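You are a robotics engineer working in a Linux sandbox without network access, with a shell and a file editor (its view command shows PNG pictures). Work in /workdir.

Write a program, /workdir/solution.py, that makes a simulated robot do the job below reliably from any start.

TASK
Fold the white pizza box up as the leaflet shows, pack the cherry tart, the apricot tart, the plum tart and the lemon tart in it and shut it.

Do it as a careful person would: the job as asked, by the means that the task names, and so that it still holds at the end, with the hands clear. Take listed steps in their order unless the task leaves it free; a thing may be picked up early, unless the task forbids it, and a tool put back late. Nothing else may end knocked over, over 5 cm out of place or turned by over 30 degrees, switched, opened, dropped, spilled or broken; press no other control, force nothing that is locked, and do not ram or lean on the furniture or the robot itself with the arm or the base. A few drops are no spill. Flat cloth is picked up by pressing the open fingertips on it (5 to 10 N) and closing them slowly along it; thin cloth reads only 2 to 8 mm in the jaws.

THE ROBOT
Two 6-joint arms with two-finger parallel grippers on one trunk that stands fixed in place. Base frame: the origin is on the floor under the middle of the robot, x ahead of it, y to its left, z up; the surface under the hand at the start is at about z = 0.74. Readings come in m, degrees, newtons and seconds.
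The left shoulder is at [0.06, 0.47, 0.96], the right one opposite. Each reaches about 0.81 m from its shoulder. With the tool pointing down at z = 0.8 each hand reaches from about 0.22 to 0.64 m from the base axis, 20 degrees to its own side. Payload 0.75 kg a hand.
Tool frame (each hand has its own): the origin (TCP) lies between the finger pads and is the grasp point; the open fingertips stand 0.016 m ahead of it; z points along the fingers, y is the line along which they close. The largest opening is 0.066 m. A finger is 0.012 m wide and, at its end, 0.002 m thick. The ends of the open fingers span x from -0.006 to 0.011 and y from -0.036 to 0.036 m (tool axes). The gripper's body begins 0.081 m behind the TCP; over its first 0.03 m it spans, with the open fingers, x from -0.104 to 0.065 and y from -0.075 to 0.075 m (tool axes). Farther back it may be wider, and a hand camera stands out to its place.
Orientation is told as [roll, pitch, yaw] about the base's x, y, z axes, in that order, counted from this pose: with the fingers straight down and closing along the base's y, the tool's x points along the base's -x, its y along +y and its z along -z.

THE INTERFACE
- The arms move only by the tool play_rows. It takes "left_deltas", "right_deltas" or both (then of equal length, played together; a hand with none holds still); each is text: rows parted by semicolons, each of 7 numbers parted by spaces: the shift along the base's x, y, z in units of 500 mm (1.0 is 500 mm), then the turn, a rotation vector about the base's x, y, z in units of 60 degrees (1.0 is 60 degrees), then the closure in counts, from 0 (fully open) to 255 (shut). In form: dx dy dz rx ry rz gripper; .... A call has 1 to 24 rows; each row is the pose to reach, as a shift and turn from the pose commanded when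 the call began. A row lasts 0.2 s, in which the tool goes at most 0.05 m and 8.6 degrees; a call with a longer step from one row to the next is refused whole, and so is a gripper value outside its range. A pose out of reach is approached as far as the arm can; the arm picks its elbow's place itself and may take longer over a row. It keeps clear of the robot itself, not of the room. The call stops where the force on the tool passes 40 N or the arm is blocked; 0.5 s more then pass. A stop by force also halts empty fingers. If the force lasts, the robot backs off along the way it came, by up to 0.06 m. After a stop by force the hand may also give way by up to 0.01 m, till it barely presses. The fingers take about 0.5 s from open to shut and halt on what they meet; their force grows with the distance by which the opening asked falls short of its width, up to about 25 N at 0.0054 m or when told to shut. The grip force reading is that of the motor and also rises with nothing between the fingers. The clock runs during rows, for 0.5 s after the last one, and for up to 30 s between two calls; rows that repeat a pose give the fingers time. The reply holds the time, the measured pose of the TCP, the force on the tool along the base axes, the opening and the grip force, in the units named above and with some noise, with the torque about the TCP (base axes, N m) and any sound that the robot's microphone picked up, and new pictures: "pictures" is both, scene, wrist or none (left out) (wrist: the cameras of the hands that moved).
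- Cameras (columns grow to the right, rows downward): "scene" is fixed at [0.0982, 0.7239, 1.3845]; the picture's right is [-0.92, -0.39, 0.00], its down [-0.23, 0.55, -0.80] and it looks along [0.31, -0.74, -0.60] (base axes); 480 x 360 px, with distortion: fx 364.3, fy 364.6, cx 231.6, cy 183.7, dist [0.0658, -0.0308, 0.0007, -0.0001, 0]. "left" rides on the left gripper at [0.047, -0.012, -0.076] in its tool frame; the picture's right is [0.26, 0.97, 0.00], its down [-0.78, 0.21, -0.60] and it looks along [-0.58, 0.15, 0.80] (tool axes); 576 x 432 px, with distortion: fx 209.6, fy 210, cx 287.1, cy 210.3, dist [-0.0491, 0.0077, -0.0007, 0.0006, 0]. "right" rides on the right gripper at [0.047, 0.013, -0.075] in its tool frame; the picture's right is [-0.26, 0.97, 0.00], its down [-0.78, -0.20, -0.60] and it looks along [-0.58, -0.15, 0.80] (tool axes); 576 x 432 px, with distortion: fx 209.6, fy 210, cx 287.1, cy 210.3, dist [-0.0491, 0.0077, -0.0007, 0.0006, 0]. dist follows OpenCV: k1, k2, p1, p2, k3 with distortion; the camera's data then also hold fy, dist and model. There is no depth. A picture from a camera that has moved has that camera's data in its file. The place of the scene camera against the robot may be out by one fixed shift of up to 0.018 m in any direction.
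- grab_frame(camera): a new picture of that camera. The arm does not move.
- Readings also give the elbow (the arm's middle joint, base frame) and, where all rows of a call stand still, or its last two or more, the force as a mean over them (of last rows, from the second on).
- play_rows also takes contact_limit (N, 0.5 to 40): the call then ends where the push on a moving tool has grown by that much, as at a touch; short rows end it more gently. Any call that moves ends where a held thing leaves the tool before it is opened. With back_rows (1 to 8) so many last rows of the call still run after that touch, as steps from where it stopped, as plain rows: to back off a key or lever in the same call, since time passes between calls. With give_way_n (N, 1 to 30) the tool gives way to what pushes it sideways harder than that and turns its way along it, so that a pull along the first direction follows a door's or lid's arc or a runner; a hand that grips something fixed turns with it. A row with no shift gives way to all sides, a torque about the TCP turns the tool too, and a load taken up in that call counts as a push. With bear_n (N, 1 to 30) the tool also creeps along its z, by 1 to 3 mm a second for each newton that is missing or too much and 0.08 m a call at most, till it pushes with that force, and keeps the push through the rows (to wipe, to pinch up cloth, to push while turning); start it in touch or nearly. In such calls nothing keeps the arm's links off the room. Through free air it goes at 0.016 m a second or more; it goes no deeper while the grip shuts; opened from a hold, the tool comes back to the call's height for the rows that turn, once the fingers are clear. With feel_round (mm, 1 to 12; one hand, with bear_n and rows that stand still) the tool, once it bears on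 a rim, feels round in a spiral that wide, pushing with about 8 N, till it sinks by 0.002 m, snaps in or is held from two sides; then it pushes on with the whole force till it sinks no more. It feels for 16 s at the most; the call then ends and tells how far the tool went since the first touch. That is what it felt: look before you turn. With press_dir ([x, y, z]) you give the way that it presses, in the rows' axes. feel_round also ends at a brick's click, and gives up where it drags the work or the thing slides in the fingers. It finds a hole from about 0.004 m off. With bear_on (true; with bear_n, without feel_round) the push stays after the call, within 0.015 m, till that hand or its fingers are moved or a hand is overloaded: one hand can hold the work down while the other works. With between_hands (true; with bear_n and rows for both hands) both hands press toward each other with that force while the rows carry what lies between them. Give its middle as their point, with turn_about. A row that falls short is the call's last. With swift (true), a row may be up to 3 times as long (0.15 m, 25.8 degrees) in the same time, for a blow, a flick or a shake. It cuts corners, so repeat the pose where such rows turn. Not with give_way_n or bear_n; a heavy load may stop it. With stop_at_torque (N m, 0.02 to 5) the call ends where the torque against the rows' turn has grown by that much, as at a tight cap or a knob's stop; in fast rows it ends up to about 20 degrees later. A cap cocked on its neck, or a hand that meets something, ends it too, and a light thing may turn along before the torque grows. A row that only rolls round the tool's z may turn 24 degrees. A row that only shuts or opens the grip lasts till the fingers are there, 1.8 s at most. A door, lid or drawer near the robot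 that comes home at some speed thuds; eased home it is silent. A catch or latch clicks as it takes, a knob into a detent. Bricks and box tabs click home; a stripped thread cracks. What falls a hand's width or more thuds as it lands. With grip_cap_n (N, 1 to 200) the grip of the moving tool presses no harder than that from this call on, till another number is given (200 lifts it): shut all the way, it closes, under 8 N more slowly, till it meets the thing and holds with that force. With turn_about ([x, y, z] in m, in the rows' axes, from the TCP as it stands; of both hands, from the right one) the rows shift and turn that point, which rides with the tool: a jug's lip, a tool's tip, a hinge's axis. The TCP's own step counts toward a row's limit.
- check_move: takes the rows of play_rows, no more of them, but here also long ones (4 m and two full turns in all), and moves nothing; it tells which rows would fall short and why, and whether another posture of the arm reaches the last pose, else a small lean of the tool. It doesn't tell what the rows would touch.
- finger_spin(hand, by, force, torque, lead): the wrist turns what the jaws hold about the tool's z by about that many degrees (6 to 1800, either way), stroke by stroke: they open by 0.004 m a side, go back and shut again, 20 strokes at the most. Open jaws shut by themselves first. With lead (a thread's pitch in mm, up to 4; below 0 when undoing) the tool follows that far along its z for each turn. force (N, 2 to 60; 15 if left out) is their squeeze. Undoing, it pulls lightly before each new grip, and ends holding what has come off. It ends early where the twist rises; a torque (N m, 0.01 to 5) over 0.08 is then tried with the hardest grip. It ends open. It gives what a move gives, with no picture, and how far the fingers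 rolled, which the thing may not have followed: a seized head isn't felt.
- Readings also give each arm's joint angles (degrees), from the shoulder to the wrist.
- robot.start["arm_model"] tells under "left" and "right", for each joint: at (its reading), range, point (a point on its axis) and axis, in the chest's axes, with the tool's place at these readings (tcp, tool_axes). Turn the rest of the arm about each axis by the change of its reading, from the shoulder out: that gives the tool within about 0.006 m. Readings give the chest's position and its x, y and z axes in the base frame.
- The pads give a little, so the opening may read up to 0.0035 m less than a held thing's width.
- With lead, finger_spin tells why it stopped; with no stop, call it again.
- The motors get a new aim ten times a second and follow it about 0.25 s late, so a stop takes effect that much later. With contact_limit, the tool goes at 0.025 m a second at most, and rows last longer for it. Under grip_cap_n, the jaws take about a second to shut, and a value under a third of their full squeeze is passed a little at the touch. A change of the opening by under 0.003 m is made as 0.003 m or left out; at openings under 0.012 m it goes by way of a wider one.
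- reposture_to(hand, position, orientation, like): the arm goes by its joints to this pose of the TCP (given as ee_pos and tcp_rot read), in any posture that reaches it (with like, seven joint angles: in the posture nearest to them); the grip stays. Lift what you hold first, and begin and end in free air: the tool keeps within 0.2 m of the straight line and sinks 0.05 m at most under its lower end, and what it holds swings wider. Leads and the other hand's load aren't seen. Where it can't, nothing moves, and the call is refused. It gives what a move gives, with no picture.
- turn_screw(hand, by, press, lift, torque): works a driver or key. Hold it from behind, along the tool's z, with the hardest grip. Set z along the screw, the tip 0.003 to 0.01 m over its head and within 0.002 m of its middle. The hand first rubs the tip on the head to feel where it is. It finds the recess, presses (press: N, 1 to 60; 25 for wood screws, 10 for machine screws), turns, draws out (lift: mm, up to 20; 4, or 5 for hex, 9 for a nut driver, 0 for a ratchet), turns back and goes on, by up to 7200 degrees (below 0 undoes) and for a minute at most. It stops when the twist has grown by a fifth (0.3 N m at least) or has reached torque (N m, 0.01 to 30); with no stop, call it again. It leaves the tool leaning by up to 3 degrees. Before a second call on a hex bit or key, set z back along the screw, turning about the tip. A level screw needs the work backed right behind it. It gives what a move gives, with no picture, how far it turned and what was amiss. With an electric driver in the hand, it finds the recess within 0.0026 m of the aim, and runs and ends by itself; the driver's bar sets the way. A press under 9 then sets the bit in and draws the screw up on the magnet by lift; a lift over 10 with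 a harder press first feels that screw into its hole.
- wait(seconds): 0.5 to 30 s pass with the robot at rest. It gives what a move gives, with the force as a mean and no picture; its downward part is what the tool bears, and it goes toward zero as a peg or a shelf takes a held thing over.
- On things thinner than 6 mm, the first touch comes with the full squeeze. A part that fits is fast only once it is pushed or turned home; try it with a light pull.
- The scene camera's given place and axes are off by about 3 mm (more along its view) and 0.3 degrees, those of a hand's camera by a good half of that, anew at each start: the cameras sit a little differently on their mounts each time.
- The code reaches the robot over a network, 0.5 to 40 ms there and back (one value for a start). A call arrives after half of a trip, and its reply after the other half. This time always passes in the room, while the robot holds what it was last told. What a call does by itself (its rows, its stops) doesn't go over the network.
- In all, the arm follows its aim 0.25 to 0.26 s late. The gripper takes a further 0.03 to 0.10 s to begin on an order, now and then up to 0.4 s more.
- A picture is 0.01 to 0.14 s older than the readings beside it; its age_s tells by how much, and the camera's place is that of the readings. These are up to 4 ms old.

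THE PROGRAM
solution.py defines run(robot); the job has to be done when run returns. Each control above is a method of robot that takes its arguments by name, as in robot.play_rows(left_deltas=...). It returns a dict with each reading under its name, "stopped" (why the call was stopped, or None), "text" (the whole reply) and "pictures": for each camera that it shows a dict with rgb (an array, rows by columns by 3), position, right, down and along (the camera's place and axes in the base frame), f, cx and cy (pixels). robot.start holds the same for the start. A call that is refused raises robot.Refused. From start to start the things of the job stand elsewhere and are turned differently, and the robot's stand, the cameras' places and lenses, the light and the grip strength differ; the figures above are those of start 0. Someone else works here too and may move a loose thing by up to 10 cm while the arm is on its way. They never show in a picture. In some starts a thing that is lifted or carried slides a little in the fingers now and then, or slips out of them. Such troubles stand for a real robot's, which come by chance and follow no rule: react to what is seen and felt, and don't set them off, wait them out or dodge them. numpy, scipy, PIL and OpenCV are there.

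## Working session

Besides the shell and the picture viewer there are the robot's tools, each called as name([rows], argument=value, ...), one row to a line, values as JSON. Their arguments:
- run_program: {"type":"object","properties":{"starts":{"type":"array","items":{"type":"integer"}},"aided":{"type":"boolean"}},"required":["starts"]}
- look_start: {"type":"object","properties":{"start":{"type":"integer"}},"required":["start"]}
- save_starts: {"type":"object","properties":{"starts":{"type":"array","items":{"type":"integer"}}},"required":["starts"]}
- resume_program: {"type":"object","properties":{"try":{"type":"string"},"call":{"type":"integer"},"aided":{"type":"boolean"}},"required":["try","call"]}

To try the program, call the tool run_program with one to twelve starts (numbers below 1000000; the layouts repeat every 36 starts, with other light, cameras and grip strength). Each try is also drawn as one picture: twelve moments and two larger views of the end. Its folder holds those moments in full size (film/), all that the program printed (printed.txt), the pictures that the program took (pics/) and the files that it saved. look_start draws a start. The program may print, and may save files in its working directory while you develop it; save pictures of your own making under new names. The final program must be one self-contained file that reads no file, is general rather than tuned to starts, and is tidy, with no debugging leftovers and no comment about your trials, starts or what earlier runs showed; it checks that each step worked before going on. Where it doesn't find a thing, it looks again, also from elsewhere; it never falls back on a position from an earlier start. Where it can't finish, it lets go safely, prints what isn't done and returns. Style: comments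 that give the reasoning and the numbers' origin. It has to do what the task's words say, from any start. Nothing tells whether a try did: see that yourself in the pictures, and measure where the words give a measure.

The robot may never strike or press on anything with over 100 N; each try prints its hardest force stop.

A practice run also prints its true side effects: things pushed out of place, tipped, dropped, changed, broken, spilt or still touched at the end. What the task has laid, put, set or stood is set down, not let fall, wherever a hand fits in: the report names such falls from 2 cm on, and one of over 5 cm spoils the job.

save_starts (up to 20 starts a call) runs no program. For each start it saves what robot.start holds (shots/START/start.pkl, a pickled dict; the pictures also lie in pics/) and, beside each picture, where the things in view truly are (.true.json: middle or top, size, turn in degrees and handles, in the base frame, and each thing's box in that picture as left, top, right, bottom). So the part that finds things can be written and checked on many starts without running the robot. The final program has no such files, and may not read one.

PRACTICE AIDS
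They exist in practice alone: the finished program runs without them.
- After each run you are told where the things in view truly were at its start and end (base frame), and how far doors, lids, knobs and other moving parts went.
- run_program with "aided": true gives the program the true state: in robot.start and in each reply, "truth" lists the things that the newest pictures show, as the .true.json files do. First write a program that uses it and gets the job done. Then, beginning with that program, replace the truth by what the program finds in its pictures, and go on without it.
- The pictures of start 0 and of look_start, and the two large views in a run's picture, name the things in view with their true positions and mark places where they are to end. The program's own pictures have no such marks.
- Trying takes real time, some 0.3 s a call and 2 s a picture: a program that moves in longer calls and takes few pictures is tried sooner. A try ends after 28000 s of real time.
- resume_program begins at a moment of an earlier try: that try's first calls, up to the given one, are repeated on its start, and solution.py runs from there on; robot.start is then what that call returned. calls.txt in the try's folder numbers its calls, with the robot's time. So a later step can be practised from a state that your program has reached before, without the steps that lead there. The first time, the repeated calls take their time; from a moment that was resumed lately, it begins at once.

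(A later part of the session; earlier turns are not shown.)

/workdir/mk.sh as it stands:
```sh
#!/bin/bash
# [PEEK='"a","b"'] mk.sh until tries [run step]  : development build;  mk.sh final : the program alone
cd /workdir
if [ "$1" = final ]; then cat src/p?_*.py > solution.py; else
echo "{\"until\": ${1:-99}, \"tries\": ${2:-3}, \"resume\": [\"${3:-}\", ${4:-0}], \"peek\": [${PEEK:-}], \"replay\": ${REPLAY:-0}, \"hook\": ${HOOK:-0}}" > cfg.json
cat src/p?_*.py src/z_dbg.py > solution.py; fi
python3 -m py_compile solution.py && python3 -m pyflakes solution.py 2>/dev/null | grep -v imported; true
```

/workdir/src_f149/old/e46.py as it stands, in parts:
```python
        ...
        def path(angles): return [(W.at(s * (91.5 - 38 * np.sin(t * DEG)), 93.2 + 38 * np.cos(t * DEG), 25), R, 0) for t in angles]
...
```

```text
truly, at the start (base frame, m): white pizza box middle [0.379, -0.05, 0.741], turned 8.0 degrees; cherry tart middle [0.429, 0.393, 0.751], turned 160.0 degrees; white pizza box inside top [0.379, -0.048, 0.743], turned 8.0 degrees; apricot tart middle [0.333, -0.448, 0.751], turned 126.0 degrees; plum tart middle [0.543, 0.35, 0.751], turned -66.0 degrees; lemon tart middle [0.652, -0.234, 0.751], turned -169.0 degrees; white pizza box wall top middle [0.401, -0.196, 0.741], turned to -0.0 degrees (shut 90.0, open 0.0); white pizza box inner wall middle [0.405, -0.223, 0.741], turned to 0.0 degrees (shut 90.0, open 0.0); white pizza box front wall middle [0.397, -0.169, 0.741], turned to -0.0 degrees (shut 90.0, open 0.0); white pizza box back wall middle [0.361, 0.07, 0.741], turned to -0.0 degrees (shut 90.0, open 0.0); white pizza box right front ear middle [0.511, -0.154, 0.741], turned to -0.0 degrees (shut 90.0, open 0.0); white pizza box lid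 middle [0.344, 0.184, 0.741], turned to 0.0 degrees (shut 90.0, open 0.0); white pizza box left front ear middle [0.283, -0.188, 0.741], turned to -0.0 degrees (shut 90.0, open 0.0); white pizza box left back ear middle [0.247, 0.052, 0.741], turned to 0.0 degrees (shut 90.0, open 0.0); white pizza box left lid wing middle [0.239, 0.171, 0.741], turned to 0.0 degrees (shut 90.0, open 0.0); white pizza box right back ear middle [0.476, 0.086, 0.741], turned to 0.0 degrees (shut 90.0, open 0.0)
truly, at the end (base frame, m): white pizza box inside top [0.427, -0.04, 0.743], turned -3.0 degrees; white pizza box wall top middle [0.422, -0.135, 0.79], turned to 87.6 degrees (shut 90.0, open 0.0); white pizza box front wall middle [0.422, -0.138, 0.766], turned to 89.4 degrees (shut 90.0, open 0.0); white pizza box inner wall middle [0.423, -0.131, 0.766], turned to 91.6 degrees (shut 90.0, open 0.0); pizza box leaflet middle [0.747, 0.166, 0.873], turned -82.0 degrees
truly, parts that move: white pizza box wall top turns from 90 (shut) to 0 (open) degrees: -0 at the start, -0.6 to 106.6 on the way, 87.6 at the end; white pizza box inner wall turns from 90 (shut) to 0 (open) degrees: 0 at the start, 0 to 108.7 on the way, 91.6 at the end; white pizza box front wall turns from 90 (shut) to 0 (open) degrees: -0 at the start, -0.2 to 89.9 on the way, 89.4 at the end; white pizza box back wall turns from 90 (shut) to 0 (open) degrees: -0 at the start, -0.6 to 90.5 on the way, 87.5 at the end; white pizza box right front ear turns from 90 (shut) to 0 (open) degrees: -0 at the start, -6.9 to 149 on the way, 89.6 at the end; white pizza box lid turns from 90 (shut) to 0 (open) degrees: 0 at the start, -1.3 to 94.3 on the way, 94.3 at the end; white pizza box left front ear turns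 from 90 (shut) to 0 (open) degrees: -0 at the start, -8.5 to 148.4 on the way, 89.6 at the end; white pizza box left back ear turns from 90 (shut) to 0 (open) degrees: 0 at the start, -8.6 to 166.3 on the way, 89.6 at the end
While raising the sides: the box has slid from its station.
While folding the lid's wings: the box has slid from its station.
While bending the wing-: stopped in row 5 (left hand): the force on the tool passed its limit at 40 N (the readings are from after the stop); the commanded pose is now the measured one.
The box is folded, packed and shut.

start 170: the program ran to its end; ended at 1254 s after 726 calls; force stops 0; side effects: none; picture: runs/149_start170/film.png
truly, at the start (base frame, m): white pizza box middle [0.419, 0.02, 0.741], turned -14.0 degrees; cherry tart middle [0.263, 0.307, 0.751], turned -2.0 degrees; white pizza box inside top [0.42, 0.022, 0.743], turned -14.0 degrees; apricot tart middle [0.31, -0.305, 0.751], turned 55.0 degrees; plum tart middle [0.285, 0.431, 0.751], turned -53.0 degrees; lemon tart middle [0.446, -0.408, 0.751], turned 130.0 degrees; white pizza box left front ear middle [0.278, -0.071, 0.741], turned to -0.0 degrees (shut 90.0, open 0.0); white pizza box left side middle [0.307, 0.048, 0.741], turned to 0.0 degrees (shut 90.0, open 0.0); white pizza box left back ear middle [0.337, 0.165, 0.741], turned to 0.0 degrees (shut 90.0, open 0.0); white pizza box front wall middle [0.39, -0.097, 0.741], turned to -0.0 degrees (shut 90.0, open 0.0); white pizza box wall top middle [0.384, -0.124, 0.741], turned to -0.0 degrees (shut 90.0, open 0.0); white pizza box inner wall middle [0.377, -0.15, 0.741], turned to 0.0 degrees (shut 90.0, open 0.0); white pizza box back wall middle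 [0.449, 0.137, 0.741], turned to -0.0 degrees (shut 90.0, open 0.0); white pizza box left lid wing middle [0.375, 0.278, 0.741], turned to 0.0 degrees (shut 90.0, open 0.0); white pizza box right front ear middle [0.502, -0.127, 0.741], turned to -0.0 degrees (shut 90.0, open 0.0); white pizza box lid middle [0.477, 0.249, 0.741], turned to 0.0 degrees (shut 90.0, open 0.0)
truly, at the end (base frame, m): white pizza box inside top [0.422, -0.043, 0.743], turned -5.0 degrees; white pizza box wall top middle [0.413, -0.137, 0.79], turned to 86.5 degrees (shut 90.0, open 0.0); white pizza box front wall middle [0.412, -0.141, 0.766], turned to 89.4 degrees (shut 90.0, open 0.0); white pizza box inner wall middle [0.413, -0.134, 0.766], turned to 92.6 degrees (shut 90.0, open 0.0)
truly, parts that move: white pizza box left front ear turns from 90 (shut) to 0 (open) degrees: -0 at the start, -8.2 to 149 on the way, 89.6 at the end; white pizza box left side turns from 90 (shut) to 0 (open) degrees: 0 at the start, 0 to 140.8 on the way, 89.6 at the end; white pizza box left back ear turns from 90 (shut) to 0 (open) degrees: 0 at the start, -8.3 to 161.5 on the way, 89.5 at the end; white pizza box front wall turns from 90 (shut) to 0 (open) degrees: -0 at the start, -0.2 to 89.6 on the way, 89.4 at the end; white pizza box wall top turns from 90 (shut) to 0 (open) degrees: -0 at the start, -0.5 to 108.5 on the way, 86.5 at the end; white pizza box inner wall turns from 90 (shut) to 0 (open) degrees: 0 at the start, 0 to 102.5 on the way, 92.6 at the end; white pizza box back wall turns from 90 (shut) to 0 (open) degrees: -0 at the start, -0.5 to 90.5 on the way, 87.5 at the end; white pizza box left lid wing turns from 90 (shut) to 0 (open) degrees: 0 at the start, 0 to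 163.1 on the way, 88.4 at the end
The box is folded, packed and shut.

start 171: the program ran to its end; ended at 1228 s after 707 calls; force stops 0; side effects: none; picture: runs/149_start171/film.png
truly, at the start (base frame, m): white pizza box middle [0.435, -0.112, 0.741], turned -6.0 degrees; cherry tart middle [0.437, 0.486, 0.751], turned 131.0 degrees; white pizza box inside top [0.435, -0.11, 0.743], turned -6.0 degrees; apricot tart middle [0.559, -0.45, 0.751], turned -118.0 degrees; plum tart middle [0.37, 0.331, 0.751], turned 153.0 degrees; lemon tart middle [0.396, -0.383, 0.751], turned -141.0 degrees; white pizza box left lid wing middle [0.357, 0.138, 0.741], turned to 0.0 degrees (shut 90.0, open 0.0); white pizza box left back ear middle [0.334, 0.02, 0.741], turned to 0.0 degrees (shut 90.0, open 0.0); white pizza box front wall middle [0.422, -0.232, 0.741], turned to -0.0 degrees (shut 90.0, open 0.0); white pizza box wall top middle [0.418, -0.259, 0.741], turned to -0.0 degrees (shut 90.0, open 0.0); white pizza box inner wall middle [0.415, -0.286, 0.741], turned to 0.0 degrees (shut 90.0, open 0.0); white pizza box left front ear middle [0.307, -0.221, 0.741], turned to -0.0 degrees (shut 90.0, open 0.0); white pizza box lid middle [0.462, 0.123, 0.741], turned to 0.0 degrees (shut 90.0, open 0.0); white pizza box back wall middle [0.449, 0.008, 0.741], turned to -0.0 degrees (shut 90.0, open 0.0); white pizza box left side middle [0.32, -0.099, 0.741], turned to 0.0 degrees (shut 90.0, open 0.0); white pizza box right front ear middle [0.536, -0.247, 0.741], turned to -0.0 degrees (shut 90.0, open 0.0)
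truly, at the end (base frame, m): white pizza box inside top [0.419, -0.03, 0.743], turned -1.0 degrees; white pizza box wall top middle [0.417, -0.126, 0.79], turned to 83.2 degrees (shut 90.0, open 0.0); white pizza box front wall middle [0.417, -0.129, 0.766], turned to 89.4 degrees (shut 90.0, open 0.0); white pizza box inner wall middle [0.417, -0.122, 0.767], turned to 96.0 degrees (shut 90.0, open 0.0)
truly, parts that move: white pizza box left lid wing turns from 90 (shut) to 0 (open) degrees: 0 at the start, 0 to 160.2 on the way, 87.8 at the end; white pizza box left back ear turns from 90 (shut) to 0 (open) degrees: 0 at the start, -9 to 164.4 on the way, 89.4 at the end; white pizza box front wall turns from 90 (shut) to 0 (open) degrees: -0 at the start, -0.2 to 91.5 on the way, 89.4 at the end; white pizza box wall top turns from 90 (shut) to 0 (open) degrees: -0 at the start, -0.2 to 106.5 on the way, 83.2 at the end; white pizza box inner wall turns from 90 (shut) to 0 (open) degrees: 0 at the start, 0 to 110.2 on the way, 96 at the end; white pizza box left front ear turns from 90 (shut) to 0 (open) degrees: -0 at the start, -8.9 to 147.9 on the way, 89.6 at the end; white pizza box lid turns from 90 (shut) to 0 (open) degrees: 0 at the start, -1.5 to 94.4 on the way, 94.4 at the end; white pizza box back wall turns from 90 (shut) to 0 (open) degrees: -0 at the start, -0.8 to 90.5 on the way, 87.6 at the end
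While placing the blank: the plum tart has been moved.
The box is folded, packed and shut.

start 172: the program ran to its end; ended at 1190 s after 682 calls; force stops 0; side effects: none; picture: runs/149_start172/film.png
truly, at the start (base frame, m): white pizza box middle [0.423, -0.06, 0.741], turned -10.0 degrees; white pizza box inside top [0.423, -0.058, 0.743], turned -10.0 degrees; apricot tart middle [0.376, -0.367, 0.751], turned -86.0 degrees; plum tart middle [0.335, 0.419, 0.751], turned 63.0 degrees; lemon tart middle [0.631, -0.32, 0.751], turned 42.0 degrees; white pizza box left front ear middle [0.287, -0.159, 0.741], turned to -0.0 degrees (shut 90.0, open 0.0); white pizza box front wall middle [0.401, -0.179, 0.741], turned to -0.0 degrees (shut 90.0, open 0.0); white pizza box wall top middle [0.397, -0.206, 0.741], turned to -0.0 degrees (shut 90.0, open 0.0); white pizza box inner wall middle [0.392, -0.232, 0.741], turned to 0.0 degrees (shut 90.0, open 0.0); white pizza box left lid wing middle [0.362, 0.195, 0.741], turned to 0.0 degrees (shut 90.0, open 0.0); white pizza box left back ear middle [0.331, 0.079, 0.741], turned to 0.0 degrees (shut 90.0, open 0.0); white pizza box left side middle [0.309, -0.039, 0.741], turned to 0.0 degrees (shut 90.0, open 0.0); white pizza box lid middle [0.465, 0.173, 0.741], turned to 0.0 degrees (shut 90.0, open 0.0); white pizza box back wall middle [0.445, 0.059, 0.741], turned to -0.0 degrees (shut 90.0, open 0.0); white pizza box right front ear middle [0.515, -0.201, 0.741], turned to -0.0 degrees (shut 90.0, open 0.0); white pizza box right side middle [0.537, -0.08, 0.741], turned to 0.0 degrees (shut 90.0, open 0.0)
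truly, at the end (base frame, m): white pizza box inside top [0.405, -0.045, 0.743], turned -3.0 degrees; white pizza box wall top middle [0.4, -0.14, 0.79], turned to 88.1 degrees (shut 90.0, open 0.0); white pizza box front wall middle [0.4, -0.143, 0.766], turned to 89.4 degrees (shut 90.0, open 0.0); white pizza box inner wall middle [0.4, -0.136, 0.766], turned to 91.1 degrees (shut 90.0, open 0.0)
truly, parts that move: white pizza box left front ear turns from 90 (shut) to 0 (open) degrees: -0 at the start, -9 to 147.3 on the way, 89.6 at the end; white pizza box front wall turns from 90 (shut) to 0 (open) degrees: -0 at the start, -0.2 to 91.1 on the way, 89.4 at the end; white pizza box wall top turns from 90 (shut) to 0 (open) degrees: -0 at the start, -0.5 to 106.4 on the way, 88.1 at the end; white pizza box inner wall turns from 90 (shut) to 0 (open) degrees: 0 at the start, 0 to 108.9 on the way, 91.1 at the end; white pizza box left lid wing turns from 90 (shut) to 0 (open) degrees: 0 at the start, 0 to 156.8 on the way, 87.8 at the end; white pizza box left back ear turns from 90 (shut) to 0 (open) degrees: 0 at the start, -9.2 to 164.9 on the way, 89.5 at the end; white pizza box left side turns from 90 (shut) to 0 (open) degrees: 0 at the start, 0 to 141.6 on the way, 89.6 at the end; white pizza box lid turns from 90 (shut) to 0 (open) degrees: 0 at the start, -1.4 to 94.6 on the way, 94.6 at the end
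The box is folded, packed and shut.

start 173: the program ran to its end; ended at 1642 s after 976 calls; force stops 9, the hardest at 40 N; side effects: none; picture: runs/149_start173/film.png
truly, at the start (base frame, m): white pizza box middle [0.359, -0.089, 0.741], turned 24.0 degrees; cherry tart middle [0.357, 0.329, 0.751], turned 38.0 degrees; white pizza box inside top [0.358, -0.088, 0.743], turned 24.0 degrees; apricot tart middle [0.341, -0.56, 0.751], turned 79.0 degrees; plum tart middle [0.545, 0.288, 0.751], turned 119.0 degrees; lemon tart middle [0.484, -0.46, 0.751], turned 174.0 degrees; white pizza box back wall middle [0.31, 0.021, 0.741], turned to -0.0 degrees (shut 90.0, open 0.0); white pizza box right back ear middle [0.416, 0.067, 0.741], turned to 0.0 degrees (shut 90.0, open 0.0); white pizza box inner wall middle [0.429, -0.25, 0.741], turned to 0.0 degrees (shut 90.0, open 0.0); white pizza box lid middle [0.264, 0.127, 0.741], turned to -0.0 degrees (shut 90.0, open 0.0); white pizza box right lid wing middle [0.359, 0.172, 0.741], turned to 0.0 degrees (shut 90.0, open 0.0); white pizza box wall top middle [0.419, -0.225, 0.741], turned to -0.0 degrees (shut 90.0, open 0.0); white pizza box front wall middle [0.408, -0.2, 0.741], turned to -0.0 degrees (shut 90.0, open 0.0); white pizza box right side middle [0.465, -0.043, 0.741], turned to 0.0 degrees (shut 90.0, open 0.0); white pizza box left back ear middle [0.205, -0.026, 0.741], turned to 0.0 degrees (shut 90.0, open 0.0); white pizza box left front ear middle [0.302, -0.248, 0.741], turned to -0.0 degrees (shut 90.0, open 0.0)
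truly, at the end (base frame, m): white pizza box inside top [0.417, -0.037, 0.743], turned -1.0 degrees; white pizza box wall top middle [0.415, -0.132, 0.79], turned to 84.9 degrees (shut 90.0, open 0.0); white pizza box front wall middle [0.415, -0.136, 0.766], turned to 89.5 degrees (shut 90.0, open 0.0); white pizza box inner wall middle [0.415, -0.129, 0.766], turned to 94.9 degrees (shut 90.0, open 0.0); white pizza box back wall middle [0.419, 0.059, 0.766], turned to 87.5 degrees (shut 90.0, open 0.0)
truly, parts that move: white pizza box back wall turns from 90 (shut) to 0 (open) degrees: -0 at the start, -0.9 to 90.5 on the way, 87.5 at the end; white pizza box right back ear turns from 90 (shut) to 0 (open) degrees: 0 at the start, -7.5 to 168.2 on the way, 89.9 at the end; white pizza box inner wall turns from 90 (shut) to 0 (open) degrees: 0 at the start, -0.1 to 108.8 on the way, 94.9 at the end; white pizza box lid turns from 90 (shut) to 0 (open) degrees: -0 at the start, -1.4 to 94.5 on the way, 94.5 at the end; white pizza box right lid wing turns from 90 (shut) to 0 (open) degrees: 0 at the start, 0 to 161.4 on the way, 87.8 at the end; white pizza box wall top turns from 90 (shut) to 0 (open) degrees: -0 at the start, -0.6 to 107.1 on the way, 84.9 at the end; white pizza box front wall turns from 90 (shut) to 0 (open) degrees: -0 at the start, -0.2 to 91.1 on the way, 89.5 at the end; white pizza box right side turns from 90 (shut) to 0 (open) degrees: 0 at the start, 0 to 140.4 on the way, 89.6 at the end
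While bending the side-: stopped in row 4 (right hand): the force on the tool passed its limit at 40 N (the readings are from after the stop); the commanded pose is now the measured one.
While bending the side-: stopped in row 5 (right hand): the force on the tool passed its limit at 40 N (the readings are from after the stop); the commanded pose is now the measured one.
While bending the side-: stopped in row 4 (right hand): the force on the tool passed its limit at 40 N (the readings are from after the stop); the commanded pose is now the measured one.
While raising the sides: the box has slid from its station.
While bending the side-: stopped in row 3 (right hand): the force on the tool passed its limit at 40 N (the readings are from after the stop); the commanded pose is now the measured one.
While bending the side-: stopped in row 5 (right hand): the force on the tool passed its limit at 40 N (the readings are from after the stop); the commanded pose is now the measured one.
While bending the side-: stopped in row 4 (right hand): the force on the tool passed its limit at 40 N (the readings are from after the stop); the commanded pose is now the measured one.
While raising the sides: the box has slid from its station.
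While bending the inner: stopped in row 5 (right hand): the force on the tool passed its limit at 40 N (the readings are from after the stop); the commanded pose is now the measured one.
While bending the wing-: stopped in row 4 (left hand): the force on the tool passed its limit at 40 N (the readings are from after the stop); the commanded pose is now the measured one.
While bending the flap: stopped in row 4 (left hand): the force on the tool passed its limit at 40 N (the readings are from after the stop); the commanded pose is now the measured one.
The box is folded, packed and shut.
```

```bash
cd /workdir; cat w/sheet.py; python3 w/sheet.py 149
```

```text
exec(open('/workdir/w/lib.py').read())
import os
# sheet.py RUN : for each try, the hand picture that shows most tarts late on (packed) and the last close view
rows=[]
for d in sorted(glob.glob('/workdir/runs/%s_*'%sys.argv[1]),key=lambda s:int(s.split('start')[1])):
    fs=sorted(glob.glob(d+'/pics/*.png'),key=lambda f:int(os.path.basename(f).split('_')[0]))
    hand=[f for f in fs if 'scene' not in f]
    def warm(f):
        im=cv2.imread(f).astype(np.float32); w=(im[...,2]-im[...,0])/(im.sum(2)+30)
        return (w[:300,120:460]>0.25).sum()
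    late=hand[-12:]
    # the packed view: the one taken from before the box just before the lid is lowered, or the last put
    best=max(late[:9],key=warm)
    flip='43' in d or int(d.split('start')[1])%36==7
    last=[f for f in hand if ('left' if flip else 'right') in f][-1]
    ims=[cv2.resize(cv2.imread(f),(320,240),interpolation=cv2.INTER_AREA) for f in (best,last)]
    cv2.putText(ims[0],d.split('_')[-1],(3,14),0,0.5,(0,255,255),1)
    rows.append(np.hstack(ims))
while len(rows)%2: rows.append(np.zeros_like(rows[0]))
cv2.imwrite('/workdir/w/sheet.png',np.vstack([np.hstack(rows[i:i+2]) for i in range(0,len(rows),2)]))
```

View /workdir/w/sheet.png

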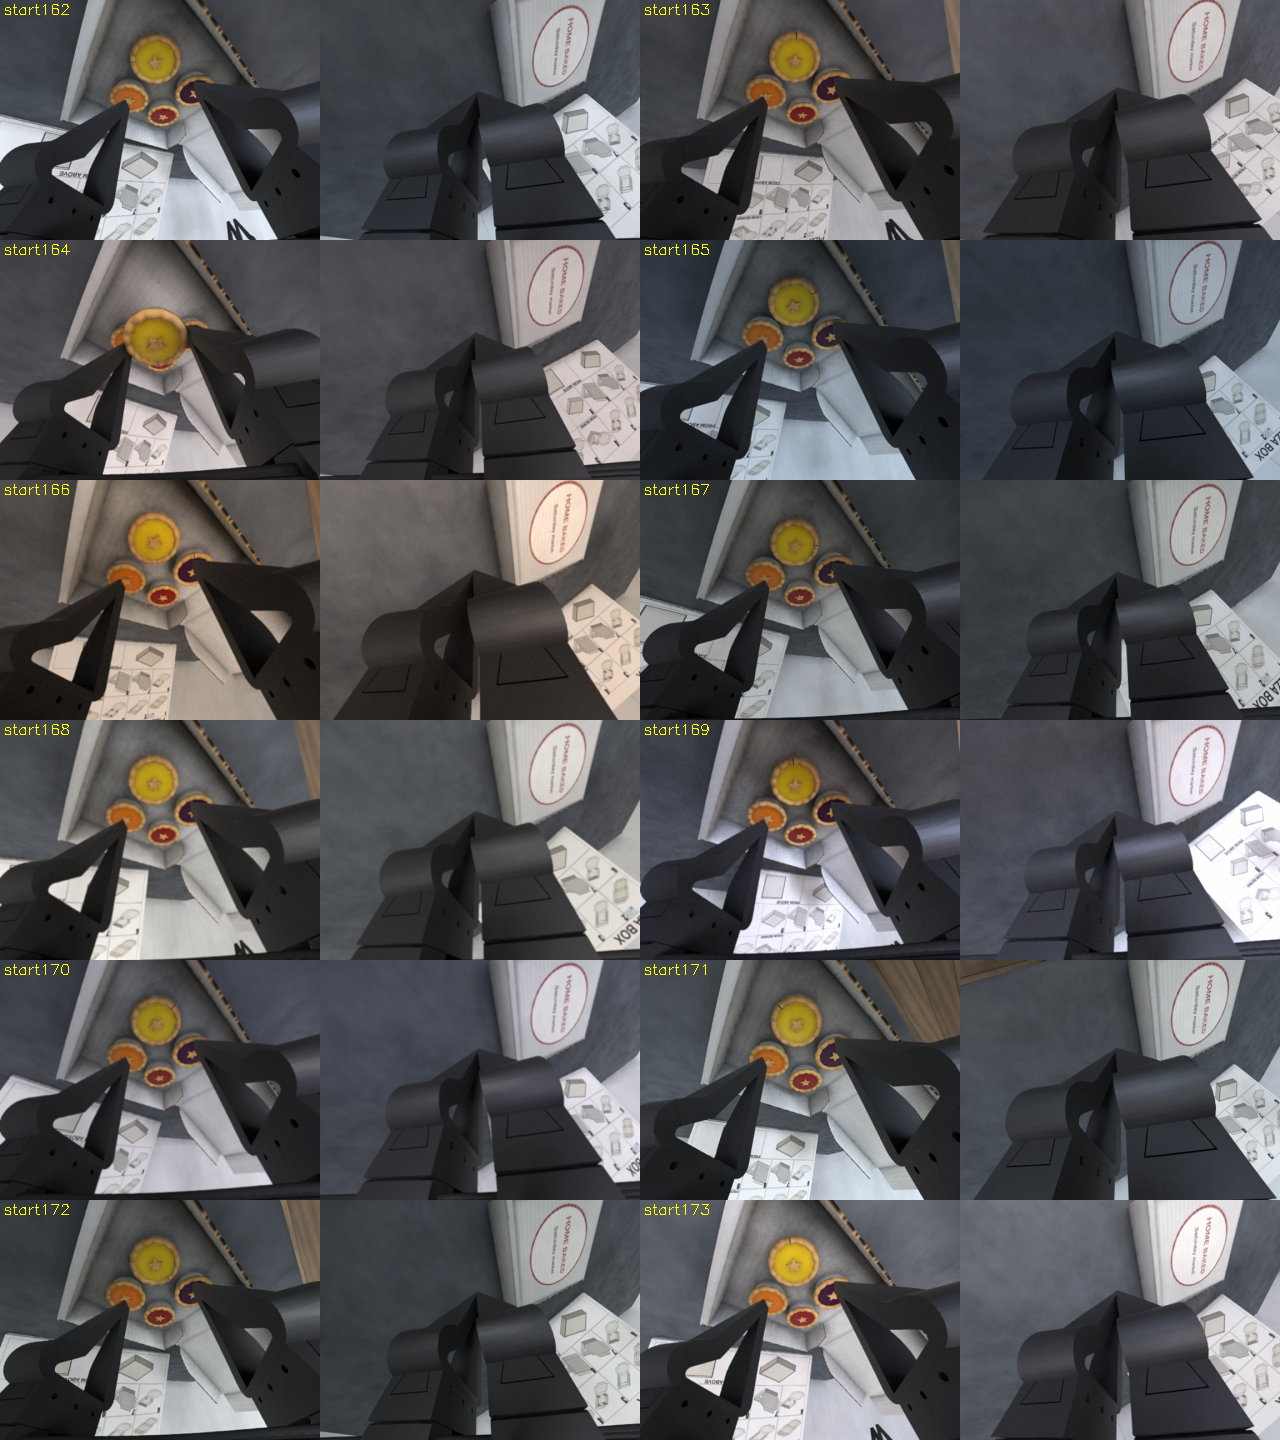

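```bash
cd /workdir && python3 - <<'E'
import cv2,numpy as np,glob,os
d='runs/149_start164/'
fs=sorted(glob.glob(d+'pics/*right.png'),key=lambda f:int(os.path.basename(f).split('_')[0]))[-7:-3]; print(fs)
ims=[cv2.resize(cv2.imread(f),(384,288),interpolation=cv2.INTER_AREA) for f in fs]
cv2.imwrite('w/t1.png',np.hstack(ims))
E
```

```text
['runs/149_start164/pics/825_right.png', 'runs/149_start164/pics/830_right.png', 'runs/149_start164/pics/836_right.png', 'runs/149_start164/pics/846_right.png']
```

View /workdir/w/t1.png

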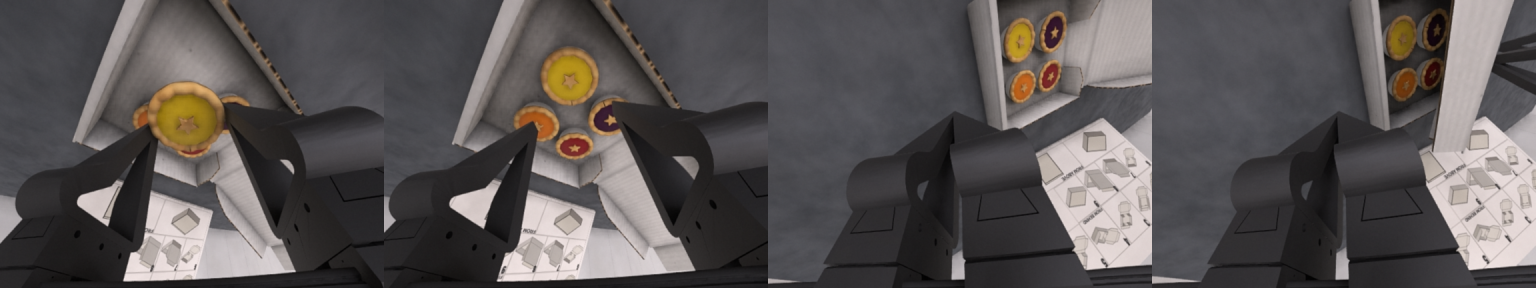

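```bash
cd /workdir && ./mk.sh 99 10
```

```text
(no output)
```

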